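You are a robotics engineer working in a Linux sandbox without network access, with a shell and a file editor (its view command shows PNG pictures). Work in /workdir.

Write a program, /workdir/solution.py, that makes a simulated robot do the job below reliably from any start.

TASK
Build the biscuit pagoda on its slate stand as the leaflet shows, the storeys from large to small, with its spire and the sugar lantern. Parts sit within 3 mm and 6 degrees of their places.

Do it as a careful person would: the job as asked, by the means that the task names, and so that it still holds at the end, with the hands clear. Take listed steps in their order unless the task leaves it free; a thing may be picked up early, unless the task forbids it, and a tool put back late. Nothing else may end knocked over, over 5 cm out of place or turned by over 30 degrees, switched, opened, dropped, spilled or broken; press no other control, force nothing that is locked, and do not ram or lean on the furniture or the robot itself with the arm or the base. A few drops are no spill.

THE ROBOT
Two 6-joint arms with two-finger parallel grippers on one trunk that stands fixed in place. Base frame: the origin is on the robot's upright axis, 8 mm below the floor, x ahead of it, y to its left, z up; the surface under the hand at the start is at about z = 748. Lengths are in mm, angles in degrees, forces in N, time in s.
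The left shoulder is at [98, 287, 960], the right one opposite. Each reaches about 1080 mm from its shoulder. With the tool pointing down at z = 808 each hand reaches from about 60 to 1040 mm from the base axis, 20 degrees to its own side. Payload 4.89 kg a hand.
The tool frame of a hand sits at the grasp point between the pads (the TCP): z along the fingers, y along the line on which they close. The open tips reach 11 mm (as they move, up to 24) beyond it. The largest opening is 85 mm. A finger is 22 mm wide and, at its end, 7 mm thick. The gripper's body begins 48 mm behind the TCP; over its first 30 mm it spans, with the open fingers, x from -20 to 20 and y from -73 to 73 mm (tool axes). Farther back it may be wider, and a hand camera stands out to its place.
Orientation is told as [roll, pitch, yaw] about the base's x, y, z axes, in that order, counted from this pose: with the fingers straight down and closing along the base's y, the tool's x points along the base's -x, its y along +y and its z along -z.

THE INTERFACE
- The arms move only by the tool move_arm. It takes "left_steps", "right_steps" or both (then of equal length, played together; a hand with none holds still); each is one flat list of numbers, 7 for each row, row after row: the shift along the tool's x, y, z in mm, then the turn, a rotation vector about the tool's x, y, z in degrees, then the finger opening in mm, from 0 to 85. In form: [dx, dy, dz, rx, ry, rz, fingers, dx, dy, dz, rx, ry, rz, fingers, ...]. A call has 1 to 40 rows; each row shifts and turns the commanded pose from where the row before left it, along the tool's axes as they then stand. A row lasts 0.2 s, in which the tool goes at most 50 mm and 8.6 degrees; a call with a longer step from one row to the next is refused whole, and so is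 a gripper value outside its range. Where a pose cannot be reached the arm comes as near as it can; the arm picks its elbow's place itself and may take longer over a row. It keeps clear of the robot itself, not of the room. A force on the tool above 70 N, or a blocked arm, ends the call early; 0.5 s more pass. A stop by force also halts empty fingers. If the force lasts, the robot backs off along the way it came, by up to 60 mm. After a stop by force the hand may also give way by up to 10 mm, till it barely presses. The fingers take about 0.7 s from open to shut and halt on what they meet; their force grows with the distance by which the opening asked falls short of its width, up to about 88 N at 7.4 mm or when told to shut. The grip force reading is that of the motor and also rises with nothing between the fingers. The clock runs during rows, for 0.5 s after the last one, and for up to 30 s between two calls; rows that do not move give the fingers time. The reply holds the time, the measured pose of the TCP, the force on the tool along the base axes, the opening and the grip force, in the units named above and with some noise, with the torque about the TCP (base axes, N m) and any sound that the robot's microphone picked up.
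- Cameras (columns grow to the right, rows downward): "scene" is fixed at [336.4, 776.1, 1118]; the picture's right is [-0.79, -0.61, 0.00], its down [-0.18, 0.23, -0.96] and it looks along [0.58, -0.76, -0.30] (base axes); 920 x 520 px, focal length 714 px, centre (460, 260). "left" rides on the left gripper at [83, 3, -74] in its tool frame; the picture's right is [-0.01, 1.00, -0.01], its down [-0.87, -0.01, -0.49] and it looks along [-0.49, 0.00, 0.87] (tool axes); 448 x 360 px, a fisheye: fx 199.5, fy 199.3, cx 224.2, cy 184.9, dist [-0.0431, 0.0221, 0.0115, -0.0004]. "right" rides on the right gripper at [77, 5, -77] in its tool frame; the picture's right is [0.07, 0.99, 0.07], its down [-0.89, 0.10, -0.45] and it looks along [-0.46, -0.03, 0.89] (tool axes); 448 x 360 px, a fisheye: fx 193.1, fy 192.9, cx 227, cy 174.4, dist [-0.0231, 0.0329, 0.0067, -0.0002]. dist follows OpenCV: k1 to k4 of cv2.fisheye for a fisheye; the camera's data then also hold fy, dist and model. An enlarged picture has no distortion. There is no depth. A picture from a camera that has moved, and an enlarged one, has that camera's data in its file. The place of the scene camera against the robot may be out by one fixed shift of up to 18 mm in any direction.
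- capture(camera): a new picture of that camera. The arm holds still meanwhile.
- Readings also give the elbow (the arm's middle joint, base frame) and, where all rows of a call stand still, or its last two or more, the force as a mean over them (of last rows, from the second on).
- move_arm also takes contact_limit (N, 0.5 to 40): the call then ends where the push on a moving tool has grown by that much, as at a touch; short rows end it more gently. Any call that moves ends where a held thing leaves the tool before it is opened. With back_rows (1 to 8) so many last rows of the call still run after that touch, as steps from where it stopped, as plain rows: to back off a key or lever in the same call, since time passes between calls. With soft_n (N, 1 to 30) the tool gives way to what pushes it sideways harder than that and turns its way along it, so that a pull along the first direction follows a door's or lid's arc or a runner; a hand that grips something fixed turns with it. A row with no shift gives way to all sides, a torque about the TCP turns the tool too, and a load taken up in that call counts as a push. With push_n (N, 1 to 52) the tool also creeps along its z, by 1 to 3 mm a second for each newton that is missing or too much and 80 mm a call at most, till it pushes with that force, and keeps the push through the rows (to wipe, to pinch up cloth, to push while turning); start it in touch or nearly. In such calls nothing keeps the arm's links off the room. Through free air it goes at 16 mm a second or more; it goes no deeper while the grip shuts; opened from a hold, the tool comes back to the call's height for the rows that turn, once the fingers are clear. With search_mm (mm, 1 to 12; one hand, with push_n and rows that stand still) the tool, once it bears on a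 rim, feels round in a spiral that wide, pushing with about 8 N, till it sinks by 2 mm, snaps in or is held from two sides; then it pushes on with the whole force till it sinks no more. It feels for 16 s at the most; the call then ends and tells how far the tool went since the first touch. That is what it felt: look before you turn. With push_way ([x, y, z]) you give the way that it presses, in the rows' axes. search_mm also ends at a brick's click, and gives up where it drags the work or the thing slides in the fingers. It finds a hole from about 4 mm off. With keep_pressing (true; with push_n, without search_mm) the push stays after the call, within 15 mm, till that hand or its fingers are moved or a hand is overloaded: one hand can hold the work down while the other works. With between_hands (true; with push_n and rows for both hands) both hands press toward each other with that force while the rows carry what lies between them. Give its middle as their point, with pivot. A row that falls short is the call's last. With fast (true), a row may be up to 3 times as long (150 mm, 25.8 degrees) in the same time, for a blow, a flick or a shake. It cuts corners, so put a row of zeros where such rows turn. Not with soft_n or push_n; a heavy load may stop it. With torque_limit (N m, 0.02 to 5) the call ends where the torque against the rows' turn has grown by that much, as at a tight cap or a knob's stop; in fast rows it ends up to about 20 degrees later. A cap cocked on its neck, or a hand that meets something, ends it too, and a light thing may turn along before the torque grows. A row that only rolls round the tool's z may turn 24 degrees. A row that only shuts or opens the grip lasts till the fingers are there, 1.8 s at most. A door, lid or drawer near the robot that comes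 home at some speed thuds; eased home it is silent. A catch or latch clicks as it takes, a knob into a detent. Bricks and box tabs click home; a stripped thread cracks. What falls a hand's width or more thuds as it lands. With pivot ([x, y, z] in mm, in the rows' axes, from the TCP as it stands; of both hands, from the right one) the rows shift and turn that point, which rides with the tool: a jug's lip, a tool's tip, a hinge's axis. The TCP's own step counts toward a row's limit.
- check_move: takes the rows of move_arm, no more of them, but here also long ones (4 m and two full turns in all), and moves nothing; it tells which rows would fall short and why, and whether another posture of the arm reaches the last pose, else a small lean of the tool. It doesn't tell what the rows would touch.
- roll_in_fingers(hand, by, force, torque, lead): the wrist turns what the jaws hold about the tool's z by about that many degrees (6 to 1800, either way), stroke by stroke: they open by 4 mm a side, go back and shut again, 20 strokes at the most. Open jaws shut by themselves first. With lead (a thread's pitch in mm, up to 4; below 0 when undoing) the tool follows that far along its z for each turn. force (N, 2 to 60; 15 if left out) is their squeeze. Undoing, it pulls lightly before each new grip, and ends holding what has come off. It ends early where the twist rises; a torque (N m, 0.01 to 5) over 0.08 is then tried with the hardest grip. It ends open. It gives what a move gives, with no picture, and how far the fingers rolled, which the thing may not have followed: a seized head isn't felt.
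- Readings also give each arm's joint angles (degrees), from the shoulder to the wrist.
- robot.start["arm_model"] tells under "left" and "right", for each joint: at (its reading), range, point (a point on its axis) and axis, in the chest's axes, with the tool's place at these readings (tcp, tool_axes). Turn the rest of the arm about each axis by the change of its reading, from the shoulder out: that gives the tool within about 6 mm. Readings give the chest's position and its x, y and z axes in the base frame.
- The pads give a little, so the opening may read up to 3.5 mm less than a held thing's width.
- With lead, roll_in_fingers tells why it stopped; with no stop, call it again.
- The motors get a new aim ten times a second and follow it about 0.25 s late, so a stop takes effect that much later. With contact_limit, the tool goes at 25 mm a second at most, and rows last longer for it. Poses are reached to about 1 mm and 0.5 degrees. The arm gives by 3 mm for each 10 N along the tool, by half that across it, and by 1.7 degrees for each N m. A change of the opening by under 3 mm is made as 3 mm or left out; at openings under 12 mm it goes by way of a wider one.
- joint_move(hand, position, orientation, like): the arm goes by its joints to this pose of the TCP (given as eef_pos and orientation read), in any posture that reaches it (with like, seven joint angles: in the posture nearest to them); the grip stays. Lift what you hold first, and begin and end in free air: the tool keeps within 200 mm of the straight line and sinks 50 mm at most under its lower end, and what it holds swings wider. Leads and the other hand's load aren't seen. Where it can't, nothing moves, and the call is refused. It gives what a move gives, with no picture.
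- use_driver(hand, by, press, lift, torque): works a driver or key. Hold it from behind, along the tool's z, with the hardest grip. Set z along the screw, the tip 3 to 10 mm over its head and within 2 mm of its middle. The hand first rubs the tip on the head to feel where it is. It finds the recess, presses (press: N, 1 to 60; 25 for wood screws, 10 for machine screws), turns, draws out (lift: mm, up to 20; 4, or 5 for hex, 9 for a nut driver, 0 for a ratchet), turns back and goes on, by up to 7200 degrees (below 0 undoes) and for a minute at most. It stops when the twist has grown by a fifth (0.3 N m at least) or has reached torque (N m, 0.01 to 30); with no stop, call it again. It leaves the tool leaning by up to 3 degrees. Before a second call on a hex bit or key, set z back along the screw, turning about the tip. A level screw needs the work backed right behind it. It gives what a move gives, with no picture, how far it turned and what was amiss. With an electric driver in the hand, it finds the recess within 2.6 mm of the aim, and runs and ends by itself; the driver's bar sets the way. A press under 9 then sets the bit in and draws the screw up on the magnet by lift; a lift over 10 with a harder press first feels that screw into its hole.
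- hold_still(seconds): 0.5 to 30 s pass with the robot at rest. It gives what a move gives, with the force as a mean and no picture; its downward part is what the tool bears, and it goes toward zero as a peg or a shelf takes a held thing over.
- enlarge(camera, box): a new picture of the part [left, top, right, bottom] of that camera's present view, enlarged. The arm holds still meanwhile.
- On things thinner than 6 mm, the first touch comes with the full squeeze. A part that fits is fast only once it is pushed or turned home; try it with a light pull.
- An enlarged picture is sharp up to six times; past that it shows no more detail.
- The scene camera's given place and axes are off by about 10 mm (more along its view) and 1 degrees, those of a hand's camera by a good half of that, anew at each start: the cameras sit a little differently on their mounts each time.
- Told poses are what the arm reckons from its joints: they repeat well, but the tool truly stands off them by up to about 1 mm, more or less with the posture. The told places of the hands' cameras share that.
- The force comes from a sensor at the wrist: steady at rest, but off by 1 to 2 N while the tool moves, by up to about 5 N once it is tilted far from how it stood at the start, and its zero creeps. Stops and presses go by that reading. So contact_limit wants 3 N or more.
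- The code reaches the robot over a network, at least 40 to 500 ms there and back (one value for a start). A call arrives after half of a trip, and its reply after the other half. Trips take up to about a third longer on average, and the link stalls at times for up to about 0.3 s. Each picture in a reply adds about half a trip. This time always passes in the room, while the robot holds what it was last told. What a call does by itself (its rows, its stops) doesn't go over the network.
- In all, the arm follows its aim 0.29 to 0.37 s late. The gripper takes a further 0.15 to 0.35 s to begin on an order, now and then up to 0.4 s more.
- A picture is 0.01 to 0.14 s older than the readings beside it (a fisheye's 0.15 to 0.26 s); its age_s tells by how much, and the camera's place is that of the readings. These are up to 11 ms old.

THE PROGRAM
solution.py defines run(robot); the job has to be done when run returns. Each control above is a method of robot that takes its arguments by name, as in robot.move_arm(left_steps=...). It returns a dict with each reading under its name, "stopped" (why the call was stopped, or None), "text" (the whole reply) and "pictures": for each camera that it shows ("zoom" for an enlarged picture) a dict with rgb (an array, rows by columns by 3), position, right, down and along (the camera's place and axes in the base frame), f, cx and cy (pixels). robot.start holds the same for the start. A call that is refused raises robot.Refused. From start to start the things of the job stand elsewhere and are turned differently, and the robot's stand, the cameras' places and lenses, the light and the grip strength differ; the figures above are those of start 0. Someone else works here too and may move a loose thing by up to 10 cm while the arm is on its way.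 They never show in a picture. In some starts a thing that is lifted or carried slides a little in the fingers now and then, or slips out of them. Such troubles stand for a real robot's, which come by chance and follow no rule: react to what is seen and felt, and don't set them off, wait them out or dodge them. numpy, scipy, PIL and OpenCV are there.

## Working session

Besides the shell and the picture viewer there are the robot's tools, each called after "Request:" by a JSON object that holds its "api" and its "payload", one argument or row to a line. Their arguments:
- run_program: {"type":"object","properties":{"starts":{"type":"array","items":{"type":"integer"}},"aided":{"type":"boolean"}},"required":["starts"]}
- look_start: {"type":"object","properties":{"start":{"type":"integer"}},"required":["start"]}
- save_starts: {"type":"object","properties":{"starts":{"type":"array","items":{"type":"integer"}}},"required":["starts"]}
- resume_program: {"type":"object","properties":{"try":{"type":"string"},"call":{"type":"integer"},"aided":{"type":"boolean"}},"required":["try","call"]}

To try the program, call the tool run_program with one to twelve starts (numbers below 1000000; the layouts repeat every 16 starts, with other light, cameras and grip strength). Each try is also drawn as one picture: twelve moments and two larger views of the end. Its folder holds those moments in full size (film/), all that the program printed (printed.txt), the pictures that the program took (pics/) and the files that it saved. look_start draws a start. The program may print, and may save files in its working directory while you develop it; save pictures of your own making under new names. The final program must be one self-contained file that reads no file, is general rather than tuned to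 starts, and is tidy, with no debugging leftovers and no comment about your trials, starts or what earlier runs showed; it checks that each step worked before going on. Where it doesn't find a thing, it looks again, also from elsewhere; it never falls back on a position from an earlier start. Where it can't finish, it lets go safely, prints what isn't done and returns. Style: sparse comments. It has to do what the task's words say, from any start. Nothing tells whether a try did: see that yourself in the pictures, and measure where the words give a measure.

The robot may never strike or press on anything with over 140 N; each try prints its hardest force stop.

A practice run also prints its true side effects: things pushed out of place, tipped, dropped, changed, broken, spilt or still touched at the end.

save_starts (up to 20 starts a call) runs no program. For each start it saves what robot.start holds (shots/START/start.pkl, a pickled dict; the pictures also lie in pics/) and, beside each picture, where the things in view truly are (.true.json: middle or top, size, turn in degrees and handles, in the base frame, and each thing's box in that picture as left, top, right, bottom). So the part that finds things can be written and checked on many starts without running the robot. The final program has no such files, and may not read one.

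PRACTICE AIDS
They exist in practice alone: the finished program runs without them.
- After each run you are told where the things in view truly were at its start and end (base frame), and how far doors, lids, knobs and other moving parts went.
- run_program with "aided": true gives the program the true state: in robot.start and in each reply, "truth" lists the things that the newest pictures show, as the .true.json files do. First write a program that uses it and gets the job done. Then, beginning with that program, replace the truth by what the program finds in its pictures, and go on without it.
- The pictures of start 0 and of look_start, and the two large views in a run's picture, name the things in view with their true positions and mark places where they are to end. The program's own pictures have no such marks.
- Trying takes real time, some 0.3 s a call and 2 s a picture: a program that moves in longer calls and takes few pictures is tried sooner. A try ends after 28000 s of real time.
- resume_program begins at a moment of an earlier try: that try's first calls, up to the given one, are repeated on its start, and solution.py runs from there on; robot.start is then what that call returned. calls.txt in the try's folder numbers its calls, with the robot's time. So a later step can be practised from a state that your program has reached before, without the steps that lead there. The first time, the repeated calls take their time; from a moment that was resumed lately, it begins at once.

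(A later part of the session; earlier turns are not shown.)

View /workdir/runs/002_start0/pics/001_zoom.png

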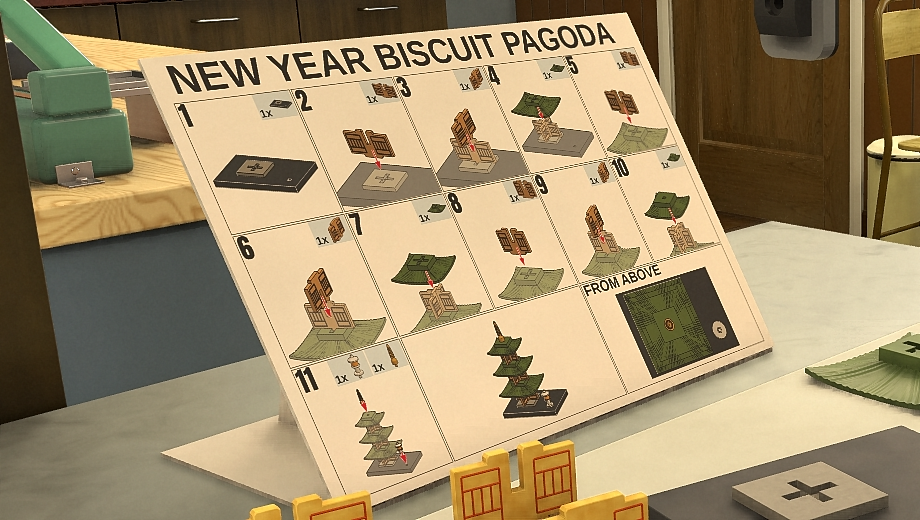

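View /workdir/runs/002_start0/pics/002_zoom.png

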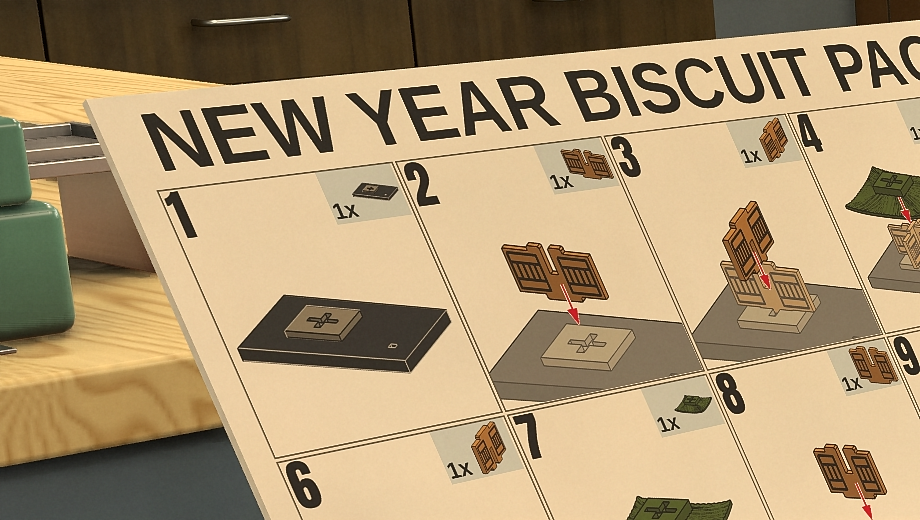

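View /workdir/runs/002_start0/pics/007_zoom.png

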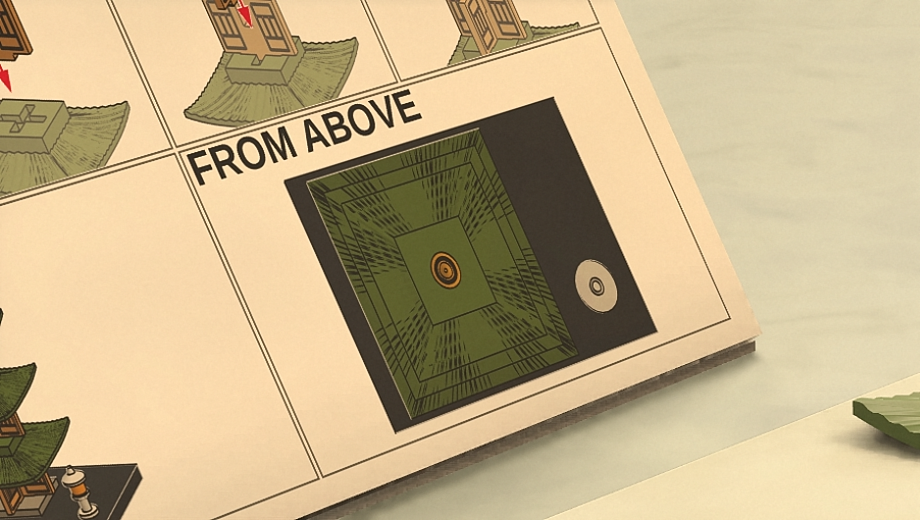

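View /workdir/runs/002_start0/pics/008_zoom.png

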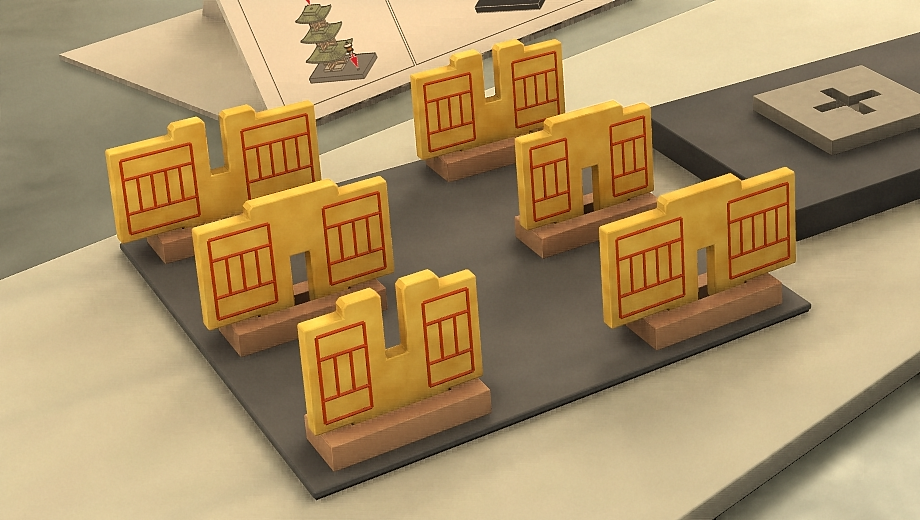

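View /workdir/runs/002_start0/pics/009_zoom.png

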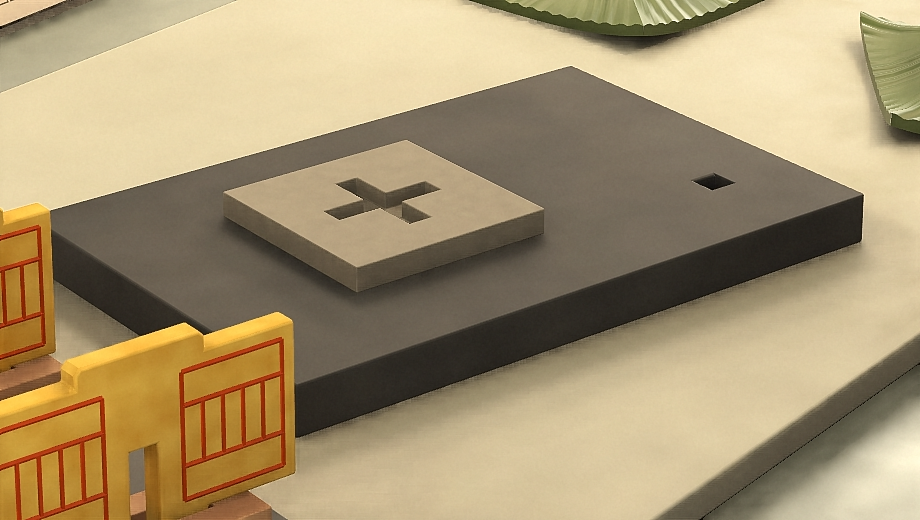

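View /workdir/runs/002_start0/pics/010_zoom.png

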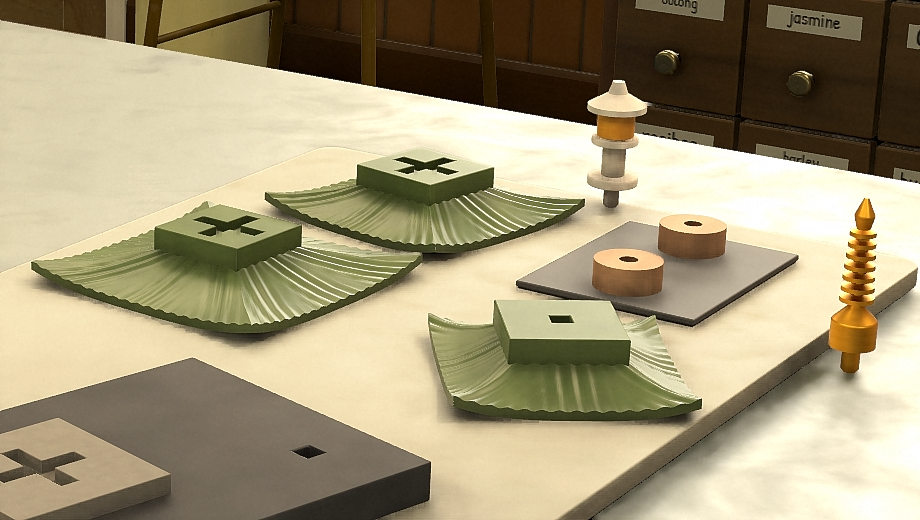

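```bash
cd /workdir; mkdir -p dev; cat > dev/mont.py <<'E'
import sys,cv2,numpy as np
def mont(files,out,cols,scale=1.0):
    ims=[cv2.imread(f) if isinstance(f,str) else f for f in files]
    ims=[cv2.resize(i,None,fx=scale,fy=scale,interpolation=cv2.INTER_AREA) for i in ims]
    h=max(i.shape[0] for i in ims); w=max(i.shape[1] for i in ims)
    rows=(len(ims)+cols-1)//cols
    M=np.zeros((rows*h,cols*w,3),np.uint8)
    for k,i in enumerate(ims):
        M[(k//cols)*h:(k//cols)*h+i.shape[0],(k%cols)*w:(k%cols)*w+i.shape[1]]=i
    cv2.imwrite(out,M)
if __name__=='__main__':
    mont(sys.argv[4:],sys.argv[1],int(sys.argv[2]),float(sys.argv[3]))
E
python3 dev/mont.py pics/m1.png 2 0.9 $(for i in 1 2 3 4 5 6 7 8; do echo shots/$i/pics/000_scene.png; done)
python3 dev/mont.py pics/m2.png 2 0.9 $(for i in 9 10 11 12 13 14 15; do echo shots/$i/pics/000_scene.png; done)
python3 - <<'E'
import json,pickle
for s in range(16):
    T={}
    for c in ['scene','left','right']:
        for t in json.load(open(f'/workdir/shots/{s}/pics/000_{c}.true.json'))['things']:
            T[(t['name'],tuple(t['centre']))]=t
    d=pickle.load(open(f'/workdir/shots/{s}/start.pkl','rb'))
    print('==',s,d['left_eef_pos'],d['right_eef_pos'],d['pictures']['scene']['position'])
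    print('; '.join(f"{''.join(w[0] for w in t['name'].split())} {[int(x) for x in t['centre']]} {[int(x) for x in t['size']]} {int(t['yaw'])} {t['tilt']}".replace(', ',',') for k,t in sorted(T.items())))
E
```

```text
== 0 [571.8, 427.3, 1079.0] [554.7, -83.7, 1031.1] [ 336.4  776.1 1118. ]
bh [848,383,766] [199,218,13] -104 0; gcs [652,-166,785] [19,19,75] 119 0; lcr [908,-77,772] [125,125,25] 176 0; lwb [745,346,793] [83,7,49] 76 180; lwb [950,421,793] [83,7,49] 76 0; mcr [888,-216,772] [110,110,25] 169 0; mwb [863,443,793] [72,7,49] 76 180; mwb [920,302,793] [72,7,49] 76 0; oh [756,-200,767] [114,85,16] -90 0; sps [799,161,771] [199,133,23] -105 0; scr [732,-56,772] [95,95,25] 36 0; swb [775,465,793] [61,7,49] 76 0; swb [833,324,793] [61,7,49] 76 180; sl [821,-284,791] [28,28,63] -80 0
== 1 [495.7, 261.2, 1087.7] [554.5, -83.6, 1023.8] [ 234.3  748.7 1126.3]
gcs [1022,-221,776] [20,20,78] 101 0; lcr [917,-101,761] [130,130,26] 89 0; lwb [743,353,783] [87,7,51] -118 0; lwb [968,378,783] [87,7,51] -118 180; mcr [908,-236,761] [114,114,26] -91 0; mwb [804,466,783] [75,7,51] -118 0; mwb [826,309,783] [75,7,51] -118 180; oh [764,-238,757] [118,89,17] -91 0; sps [817,89,760] [207,138,24] 14 0; scr [766,-76,761] [98,98,26] 164 0; swb [886,422,783] [63,7,51] -118 180; swb [908,265,783] [63,7,51] -118 0; sl [816,-272,781] [30,30,66] 112 0; wpb [849,92,743] [840,338,11] -91 0
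== 2 [631.1, 376.6, 1007.5] [534.5, -168.7, 1004.1] [ 731.6  853.7 1234.4]
bh [915,289,754] [196,214,13] -24 0; gcs [628,-326,743] [19,19,74] 80 96; lcr [938,-187,759] [123,123,24] -108 0; lwb [897,394,780] [82,7,48] 156 0; lwb [934,183,780] [82,7,48] 156 180; mcr [920,-325,759] [108,108,24] -108 0; mwb [860,314,780] [71,7,48] 156 180; mwb [1007,344,780] [71,7,48] 156 0; oh [777,-303,755] [112,84,16] -95 0; sps [904,81,758] [196,130,22] -16 0; scr [776,-180,759] [93,93,24] -102 0; swb [824,233,780] [60,7,48] -25 0; swb [970,264,780] [60,7,48] 156 180; sl [780,-471,766] [28,28,62] 38 0
== 3 [524.5, 360.5, 991.0] [547.4, -122.2, 1019.6] [ 184.2  789.7 1182.6]
bh [822,469,755] [200,219,13] 119 0; gcs [824,-201,786] [19,19,75] -76 0; lcr [925,-3,761] [126,126,25] -96 0; lwb [773,370,782] [84,7,50] -61 0; lwb [870,567,782] [84,7,50] -61 180; mcr [924,-145,761] [111,111,25] 179 0; mwb [712,478,782] [73,7,50] -61 0; mwb [852,414,782] [73,7,50] -61 180; oh [772,-143,757] [114,86,16] 38 0; sps [812,184,760] [200,134,23] -80 0; scr [774,3,761] [95,95,25] 102 0; swb [791,523,782] [61,7,50] -61 180; swb [931,459,782] [61,7,50] -61 0; sl [748,-198,784] [29,29,64] -40 0; wpb [835,193,743] [867,338,11] -88 0
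== 4 [660.6, 333.8, 1085.5] [530.8, -182.4, 999.5] [  20.1  986.8 1171.8]
bh [840,339,753] [205,224,14] 80 0; gcs [811,-396,773] [19,19,77] -64 0; lcr [932,-120,759] [129,129,25] 14 0; lwb [737,293,780] [86,7,51] -100 0; lwb [942,385,780] [86,7,51] -100 180; mcr [905,-288,759] [113,113,25] 71 0; mwb [760,417,780] [74,7,51] -100 0; mwb [829,276,780] [74,7,51] -100 180; oh [774,-274,754] [117,88,17] -90 0; sps [871,90,758] [205,136,23] 99 0; scr [762,-113,759] [97,97,25] -18 0; swb [851,401,780] [62,7,51] -100 180; swb [920,260,780] [62,7,51] -100 0; sl [695,-305,779] [29,29,65] -131 0
== 5 [672.8, 384.1, 1040.2] [553.3, -90.4, 996.9] [ 659.1  879.6 1217.5]
bh [857,342,748] [201,220,13] 78 0; gcs [846,-219,780] [19,19,76] 28 0; lcr [948,-108,754] [126,126,25] 177 0; lwb [755,300,775] [84,7,50] -102 0; lwb [959,384,775] [84,7,50] -102 180; mcr [936,-297,754] [111,111,25] 150 0; mwb [781,422,775] [73,7,50] -102 0; mwb [844,281,775] [73,7,50] -102 180; oh [789,-274,750] [115,86,16] -88 0; sps [785,113,753] [201,134,23] 157 0; scr [770,-132,754] [96,96,25] -93 0; swb [870,403,775] [61,7,50] -102 180; swb [933,262,775] [61,7,50] -102 0; sl [894,-355,774] [29,29,64] 106 0; wpb [853,82,736] [895,340,12] -88 0
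== 6 [666.2, 456.1, 1070.9] [553.6, -90.3, 1011.3] [ 407.6 -721.9 1177.2]
bh [853,347,767] [204,224,14] -125 0; gcs [682,-265,799] [19,19,77] -35 0; lcr [921,-104,773] [128,128,25] 99 0; lwb [741,348,794] [86,7,51] 55 180; lwb [965,347,794] [86,7,51] 55 0; mcr [919,-255,773] [113,113,25] 177 0; mwb [889,399,794] [74,7,51] 55 180; mwb [894,243,794] [74,7,51] 55 0; oh [768,-225,768] [117,88,17] -92 0; sps [811,144,772] [204,136,23] -33 0; scr [756,-86,773] [97,97,25] -87 0; swb [813,452,794] [62,7,51] 55 0; swb [817,295,794] [62,7,51] 55 180; sl [710,-384,781] [29,29,65] 129 0; wpb [854,105,754] [842,325,12] -92 0
== 7 [494.2, 350.5, 1063.6] [556.1, -70.7, 1026.9] [ 304.6  749.5 1235.8]
bh [810,399,767] [199,218,13] 89 0; gcs [775,-367,757] [19,19,75] -68 96; lcr [919,-57,773] [125,125,25] -87 0; lwb [718,339,794] [84,7,49] -91 0; lwb [901,459,794] [84,7,49] -91 180; mcr [935,-207,773] [110,110,25] -86 0; mwb [721,462,794] [72,7,49] -91 0; mwb [808,337,794] [72,7,49] -91 180; oh [797,-207,769] [114,85,16] -86 0; sps [765,137,772] [199,133,23] 105 0; scr [782,-75,773] [95,95,25] 75 0; swb [811,461,794] [61,7,49] -91 180; swb [898,335,794] [61,7,49] -91 0; sl [711,-253,792] [28,28,64] 81 0
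== 8 [607.9, 241.8, 993.9] [561.9, -253.1, 1019.4] [ 626.6  880.5 1120.8]
bh [883,284,760] [206,225,14] 72 0; gcs [608,-280,750] [20,20,77] -96 98; lcr [919,-191,766] [129,129,25] 86 0; lwb [775,252,788] [86,7,51] -108 0; lwb [991,316,788] [86,7,51] -108 180; mcr [907,-342,766] [114,114,25] -83 0; mwb [815,373,788] [74,7,51] -108 0; mwb [864,223,788] [74,7,51] -108 180; oh [767,-317,762] [118,88,17] -94 0; sps [814,-18,765] [206,137,24] 9 0; scr [768,-189,766] [98,98,25] 82 0; swb [903,344,788] [63,7,51] -108 180; swb [952,195,788] [63,7,51] -108 0; sl [766,-233,778] [29,29,66] 2 50; wpb [868,14,748] [855,344,12] -94 0
== 9 [594.2, 294.7, 1022.9] [617.8, -197.4, 1041.6] [ 265.8 -581.2 1251.7]
bh [842,356,764] [195,213,13] 82 0; gcs [821,-202,794] [19,19,73] 88 0; lcr [952,-116,769] [123,123,24] -117 0; lwb [747,309,790] [82,6,48] -98 0; lwb [938,404,790] [82,6,48] -98 180; mcr [949,-279,769] [108,108,24] 79 0; mwb [763,428,790] [71,6,48] -98 0; mwb [834,297,790] [71,6,48] -98 180; oh [757,-297,765] [111,84,16] -91 0; sps [838,58,768] [195,130,22] -92 0; scr [765,-153,769] [93,93,24] -96 0; swb [851,416,790] [59,6,48] -98 180; swb [921,284,790] [59,6,48] -98 0; sl [783,-346,792] [28,28,62] 99 0; wpb [860,69,751] [900,348,12] -89 0
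== 10 [519.8, 209.7, 1097.4] [661.2, -224.2, 1021.7] [ 354.  -776.6 1101.5]
gcs [743,-420,793] [20,20,77] -118 0; lcr [950,-196,767] [129,129,25] 84 0; lwb [792,201,788] [86,7,51] -88 0; lwb [973,335,788] [86,7,51] -88 180; mcr [958,-351,767] [113,113,25] -9 0; mwb [787,328,788] [74,7,51] -88 0; mwb [885,205,788] [74,7,51] -88 180; oh [803,-332,762] [117,88,17] -90 0; sps [834,17,766] [205,137,23] -102 0; scr [796,-176,767] [98,98,25] 157 0; swb [880,332,788] [62,7,51] -88 180; swb [978,208,788] [62,7,51] -88 0; sl [723,-310,787] [29,29,65] -128 0; wpb [879,5,748] [854,329,11] -90 0
== 11 [548.1, 293.7, 1071.8] [535.1, -168.0, 1095.9] [ 716.   810.3 1188.3]
bh [856,295,765] [208,228,14] -174 0; gcs [773,-400,797] [20,20,78] 71 0; lcr [930,-164,771] [131,131,26] -177 0; lwb [781,382,793] [87,7,51] 6 180; lwb [930,209,793] [87,7,51] 6 0; mcr [916,-324,771] [115,115,26] -87 0; mwb [802,195,793] [75,7,51] 6 0; mwb [919,302,793] [75,7,51] 6 180; oh [773,-333,766] [119,89,17] -92 0; sps [794,67,770] [208,138,24] -171 0; scr [784,-171,771] [99,99,26] 154 0; swb [792,288,793] [63,7,51] 6 180; swb [909,396,793] [63,7,51] 6 0; sl [642,-222,760] [30,30,66] 89 87
== 12 [578.3, 309.2, 1078.5] [543.7, -135.5, 1101.0] [ 536.   841.  1267.9]
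bh [835,383,768] [196,215,13] -96 0; gcs [694,-151,798] [19,19,74] -13 0; lcr [925,-63,774] [123,123,24] 79 0; lwb [740,333,794] [82,7,49] 84 180; lwb [930,434,794] [82,7,49] 84 0; mcr [906,-215,774] [108,108,24] 105 0; mwb [842,444,794] [71,7,49] 84 180; mwb [917,313,794] [71,7,49] 84 0; oh [769,-206,769] [112,84,16] -90 0; sps [764,144,773] [196,131,22] -179 0; scr [767,-56,774] [94,94,24] 174 0; swb [753,453,794] [60,7,49] 84 0; swb [829,323,794] [60,7,49] 84 180; sl [750,-282,793] [28,28,63] -69 0
== 13 [696.1, 353.0, 1003.5] [545.5, -130.1, 1019.1] [ 349.6 -647.1 1110.7]
bh [848,361,765] [194,213,13] 106 0; gcs [748,-250,795] [18,18,73] -16 0; lcr [949,-104,771] [122,122,24] -172 0; lwb [780,280,791] [81,6,48] -74 0; lwb [916,443,791] [81,6,48] -74 180; mcr [963,-251,771] [107,107,24] 160 0; mwb [747,395,791] [70,6,48] -74 0; mwb [864,303,791] [70,6,48] -74 180; oh [806,-245,767] [111,83,16] -86 0; sps [874,74,770] [194,129,22] 171 0; scr [798,-87,771] [92,92,24] 71 0; swb [832,419,791] [59,6,48] -74 180; swb [949,327,791] [59,6,48] 106 0; sl [1050,-249,790] [28,28,62] 10 0; wpb [863,93,753] [845,342,12] -86 0
== 14 [365.5, 643.2, 1064.3] [514.4, -223.6, 1034.6] [ 365.  -801.  1174.8]
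gcs [631,-215,753] [19,19,75] -117 96; lcr [936,-159,769] [125,125,25] 178 0; lwb [752,282,790] [83,7,49] 76 180; lwb [956,358,790] [83,7,49] 76 0; mcr [935,-293,769] [110,110,25] 86 0; mwb [869,380,790] [72,7,49] 77 180; mwb [927,239,790] [72,7,49] 76 0; oh [778,-299,765] [114,85,16] -89 0; sps [732,31,769] [199,133,23] -151 0; scr [761,-153,769] [95,95,25] -66 0; swb [782,401,790] [61,7,49] 76 0; swb [840,260,790] [61,7,49] 76 180; sl [610,-259,758] [28,28,63] -88 87
== 15 [524.8, 416.3, 1087.2] [553.9, -87.7, 1099.7] [ 410.2  811.  1253.3]
bh [818,401,767] [195,213,13] -83 0; gcs [712,-155,797] [19,19,73] -124 0; lcr [921,-1,773] [122,122,24] 78 0; lwb [738,330,793] [82,6,48] 97 180; lwb [898,471,793] [82,6,48] 97 0; mcr [920,-158,773] [107,107,24] 142 0; mwb [810,460,793] [70,6,48] 97 180; mwb [913,352,793] [70,6,48] 97 0; oh [768,-175,768] [111,83,16] -88 0; sps [750,170,772] [195,130,22] -152 0; scr [752,-45,773] [93,93,24] 87 0; swb [723,449,793] [59,6,48] 97 0; swb [825,341,793] [59,6,48] 97 180; sl [824,-150,792] [28,28,62] 142 0
```

View /workdir/pics/m1.png

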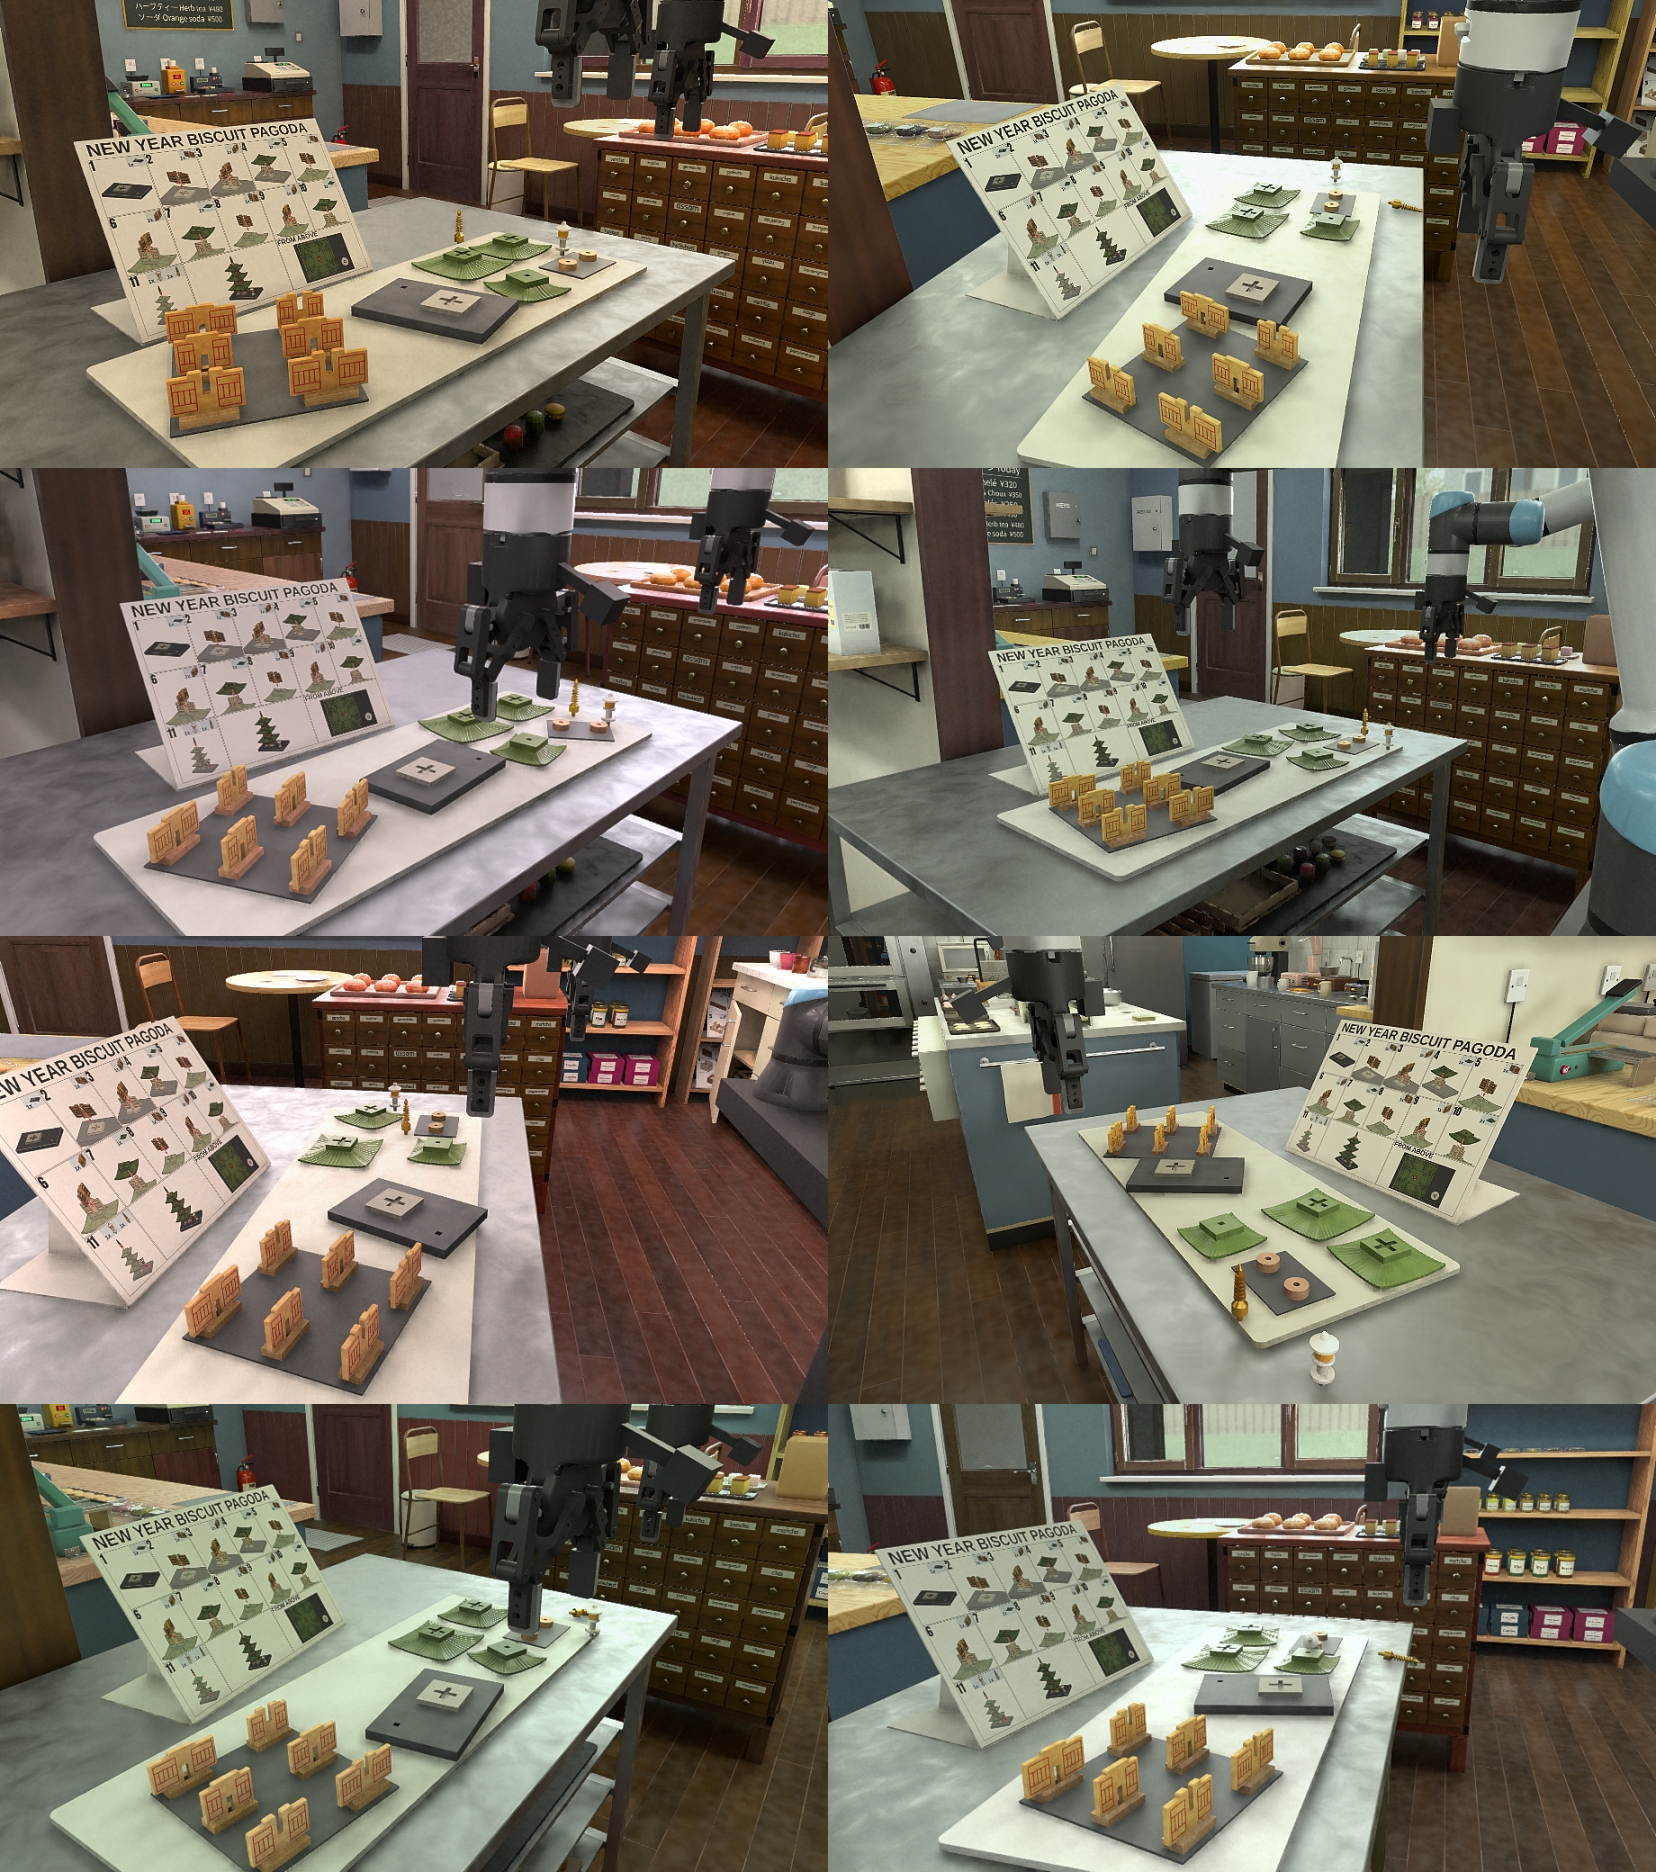

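View /workdir/pics/m2.png

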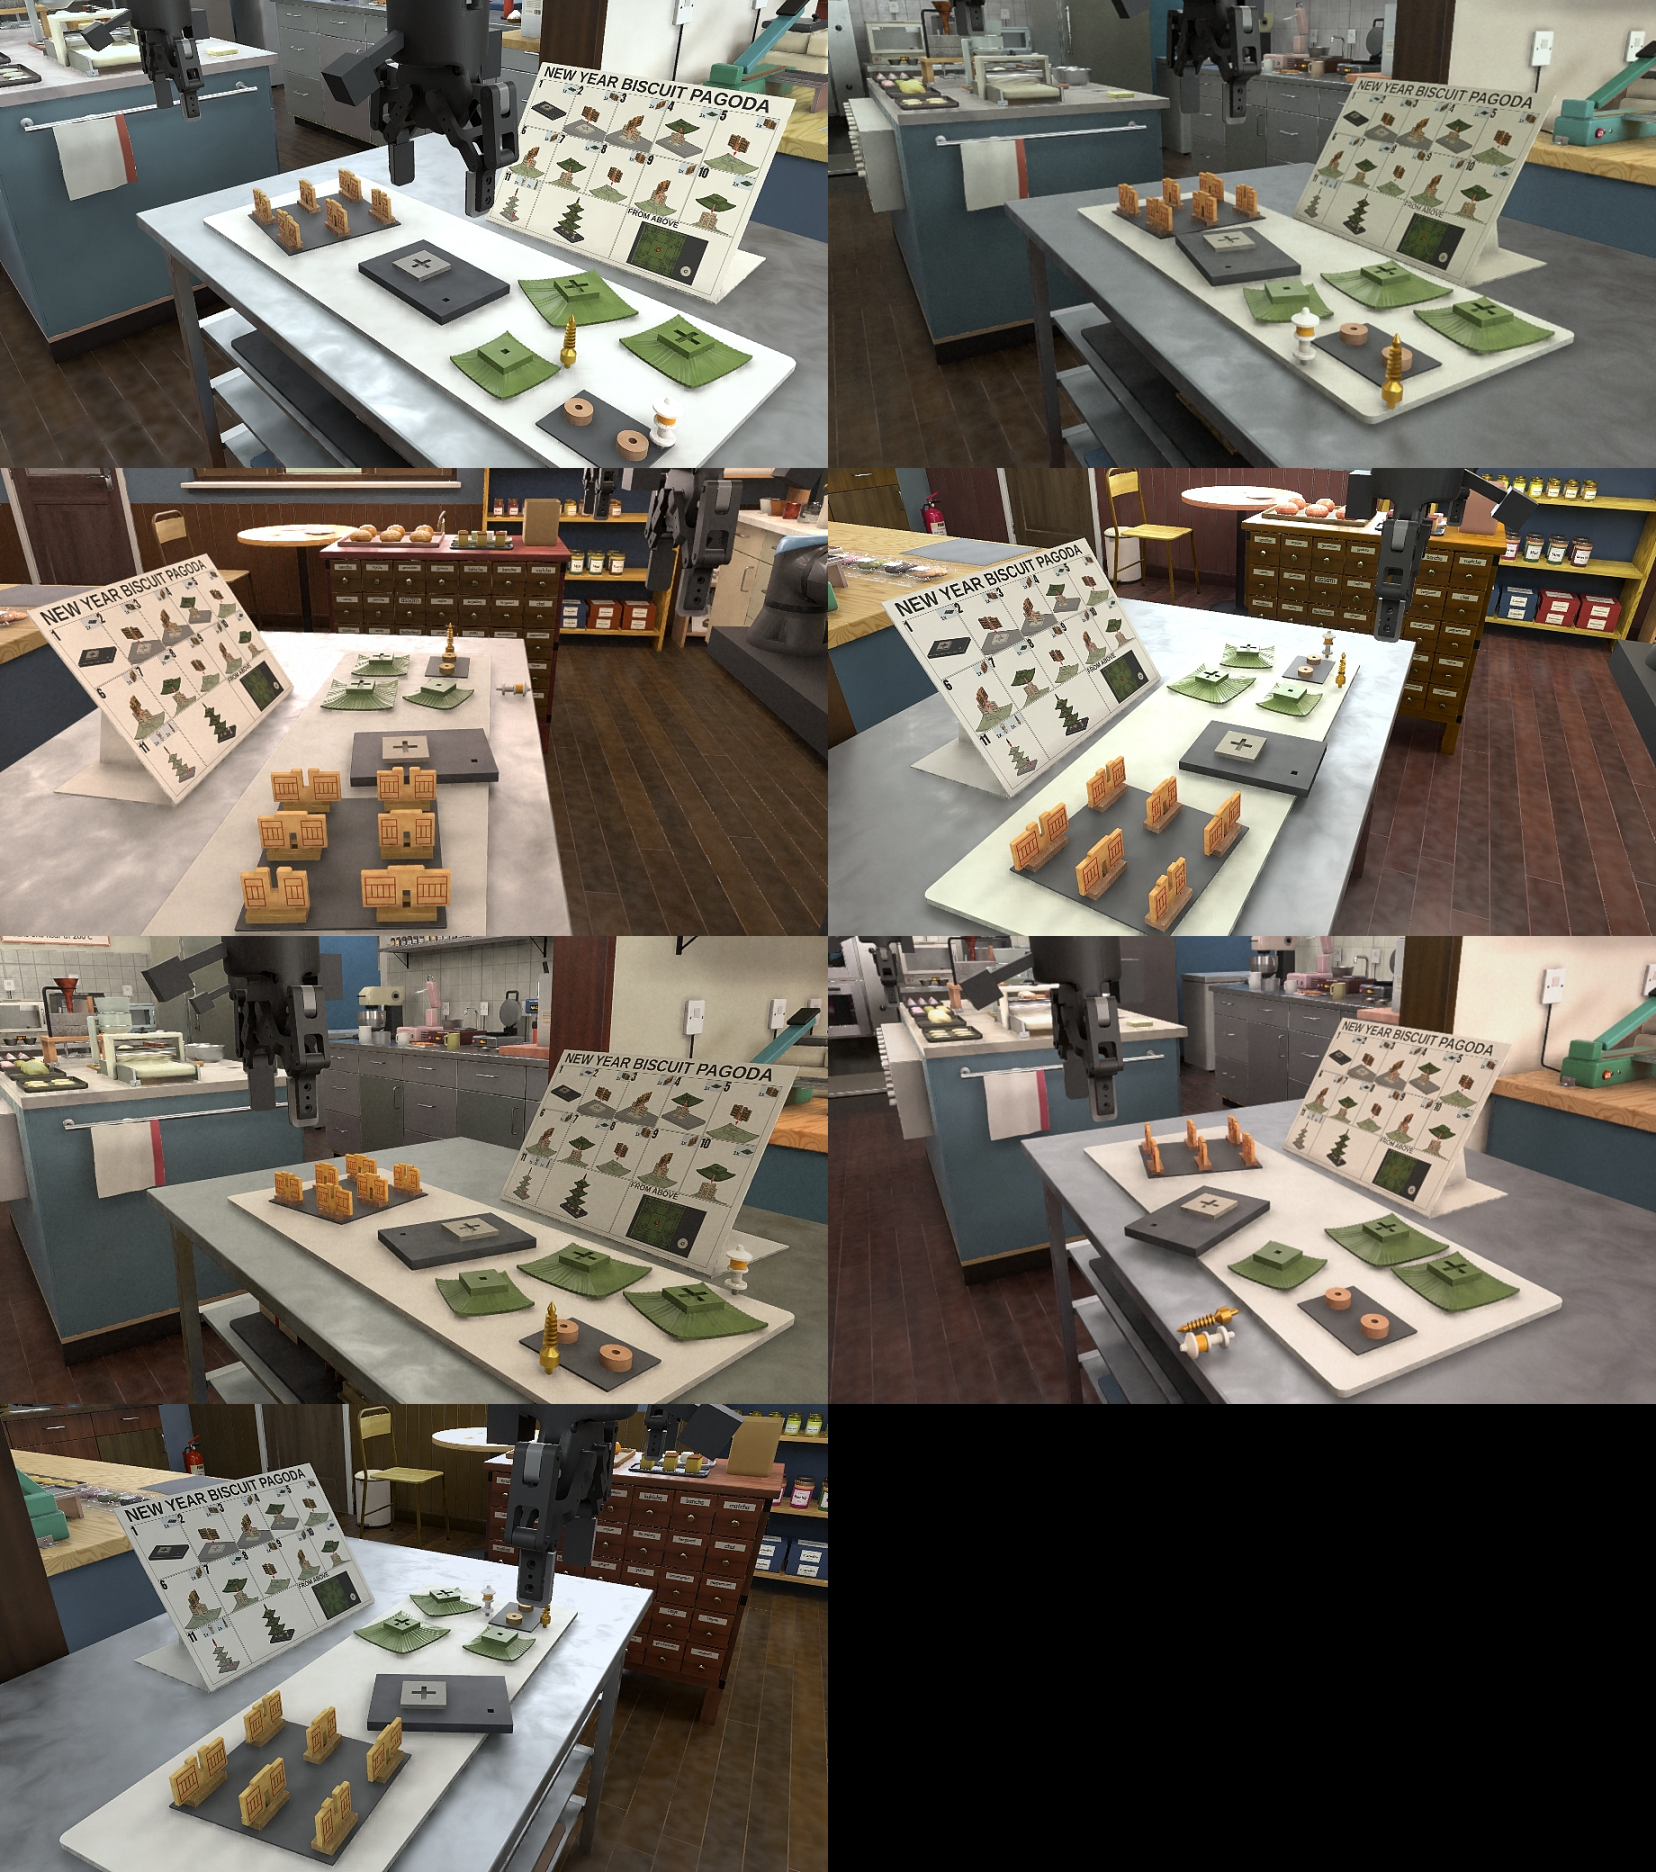

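Request:
{"api": "save_starts", "payload": {
  "starts": [16,18,23,24,27,30,40,56]
}}

```text
shots/16: start.pkl, pics/000_scene.true.json, pics/000_right.true.json, pics/000_left.true.json
shots/18: start.pkl, pics/000_scene.true.json, pics/000_right.true.json, pics/000_left.true.json
shots/23: start.pkl, pics/000_scene.true.json, pics/000_right.true.json, pics/000_left.true.json
shots/24: start.pkl, pics/000_scene.true.json, pics/000_right.true.json, pics/000_left.true.json
start 27: the simulator could not run this start; take another
shots/30: start.pkl, pics/000_scene.true.json, pics/000_right.true.json, pics/000_left.true.json
start 40: the simulator could not run this start; take another
shots/56: start.pkl, pics/000_scene.true.json, pics/000_right.true.json, pics/000_left.true.json
```

```bash
cd /workdir; python3 - <<'E'
import json,pickle
for s in [0,16,2,18,7,23,8,24,40,56,11,27,14,30]:
    T={}
    for c in ['scene','left','right']:
        for t in json.load(open(f'/workdir/shots/{s}/pics/000_{c}.true.json'))['things']:
            T[(t['name'],tuple(t['centre']))]=t
    d=pickle.load(open(f'/workdir/shots/{s}/start.pkl','rb'))
    print('==',s,d['left_eef_pos'],d['right_eef_pos'],d['left_orientation'],d['right_orientation'],d['pictures']['scene']['position'])
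    print('; '.join(f"{''.join(w[0] for w in t['name'].split())} {[int(x) for x in t['centre']]} {[int(x) for x in t['size']]} {int(t['yaw'])} {t['tilt']}".replace(', ',',') for k,t in sorted(T.items()) if t['name'][:2] in('gi','su','sl')))
E
python3 dev/mont.py pics/m1.png 2 1 runs/002_start0/pics/00{3,4,5,6}_zoom.png
```

```text
== 0 [571.8, 427.3, 1079.0] [554.7, -83.7, 1031.1] [0.0, 0.0, 0.0] [0.0, 0.1, 0.0] [ 336.4  776.1 1118. ]
gcs [652,-166,785] [19,19,75] 119 0; sps [799,161,771] [199,133,23] -105 0; sl [821,-284,791] [28,28,63] -80 0
== 16 [518.6, 295.3, 1017.2] [555.8, -72.7, 1032.6] [0.0, 0.0, 0.0] [0.1, 0.0, 0.0] [ 141.5 -888.4 1128.2]
gcs [652,-166,785] [19,19,75] 119 0; sps [799,161,771] [199,133,23] -105 0; sl [821,-284,791] [28,28,63] -80 0
== 2 [631.1, 376.6, 1007.5] [534.5, -168.7, 1004.1] [0.0, 0.0, 0.0] [-0.1, 0.1, 0.0] [ 731.6  853.7 1234.4]
gcs [628,-326,743] [19,19,74] 80 96; sps [904,81,758] [196,130,22] -16 0; sl [780,-471,766] [28,28,62] 38 0
== 18 [684.0, 352.7, 1027.5] [551.0, -104.2, 1032.3] [0.0, 0.0, 0.0] [0.1, 0.0, 0.0] [  241.6 -1052.1  1434.5]
gcs [629,-330,743] [19,19,74] 77 96; sps [904,81,758] [196,130,22] -16 0; sl [780,-471,766] [28,28,62] 38 0
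== 7 [494.2, 350.5, 1063.6] [556.1, -70.7, 1026.9] [0.0, 0.0, 0.0] [0.0, 0.1, 0.0] [ 304.6  749.5 1235.8]
gcs [775,-367,757] [19,19,75] -68 96; sps [765,137,772] [199,133,23] 105 0; sl [711,-253,792] [28,28,64] 81 0
== 23 [638.7, 416.0, 1034.3] [544.8, -131.5, 1094.1] [0.0, 0.0, 0.0] [0.0, 0.0, 0.0] [  475.7 -1102.   1274.8]
gcs [753,-353,757] [19,19,75] 3 96; sps [765,137,772] [199,133,23] 105 0; sl [711,-253,792] [28,28,64] 81 0
== 8 [607.9, 241.8, 993.9] [561.9, -253.1, 1019.4] [0.0, 0.0, 0.0] [0.0, 0.0, 0.0] [ 626.6  880.5 1120.8]
gcs [608,-280,750] [20,20,77] -96 98; sps [814,-18,765] [206,137,24] 9 0; sl [766,-233,778] [29,29,66] 2 50
== 24 [712.3, 320.7, 998.7] [539.0, -152.6, 1029.8] [0.0, 0.0, -0.1] [0.0, 0.0, 0.0] [ 840.1  852.8 1277.9]
gcs [604,-280,749] [20,20,77] -91 98; sps [814,-18,765] [206,137,24] 9 0; sl [766,-233,778] [29,29,66] 2 50Traceback (most recent call last):
  File "<stdin>", line 5, in <module>
FileNotFoundError: [Errno 2] No such file or directory: '/workdir/shots/40/pics/000_scene.true.json'
```

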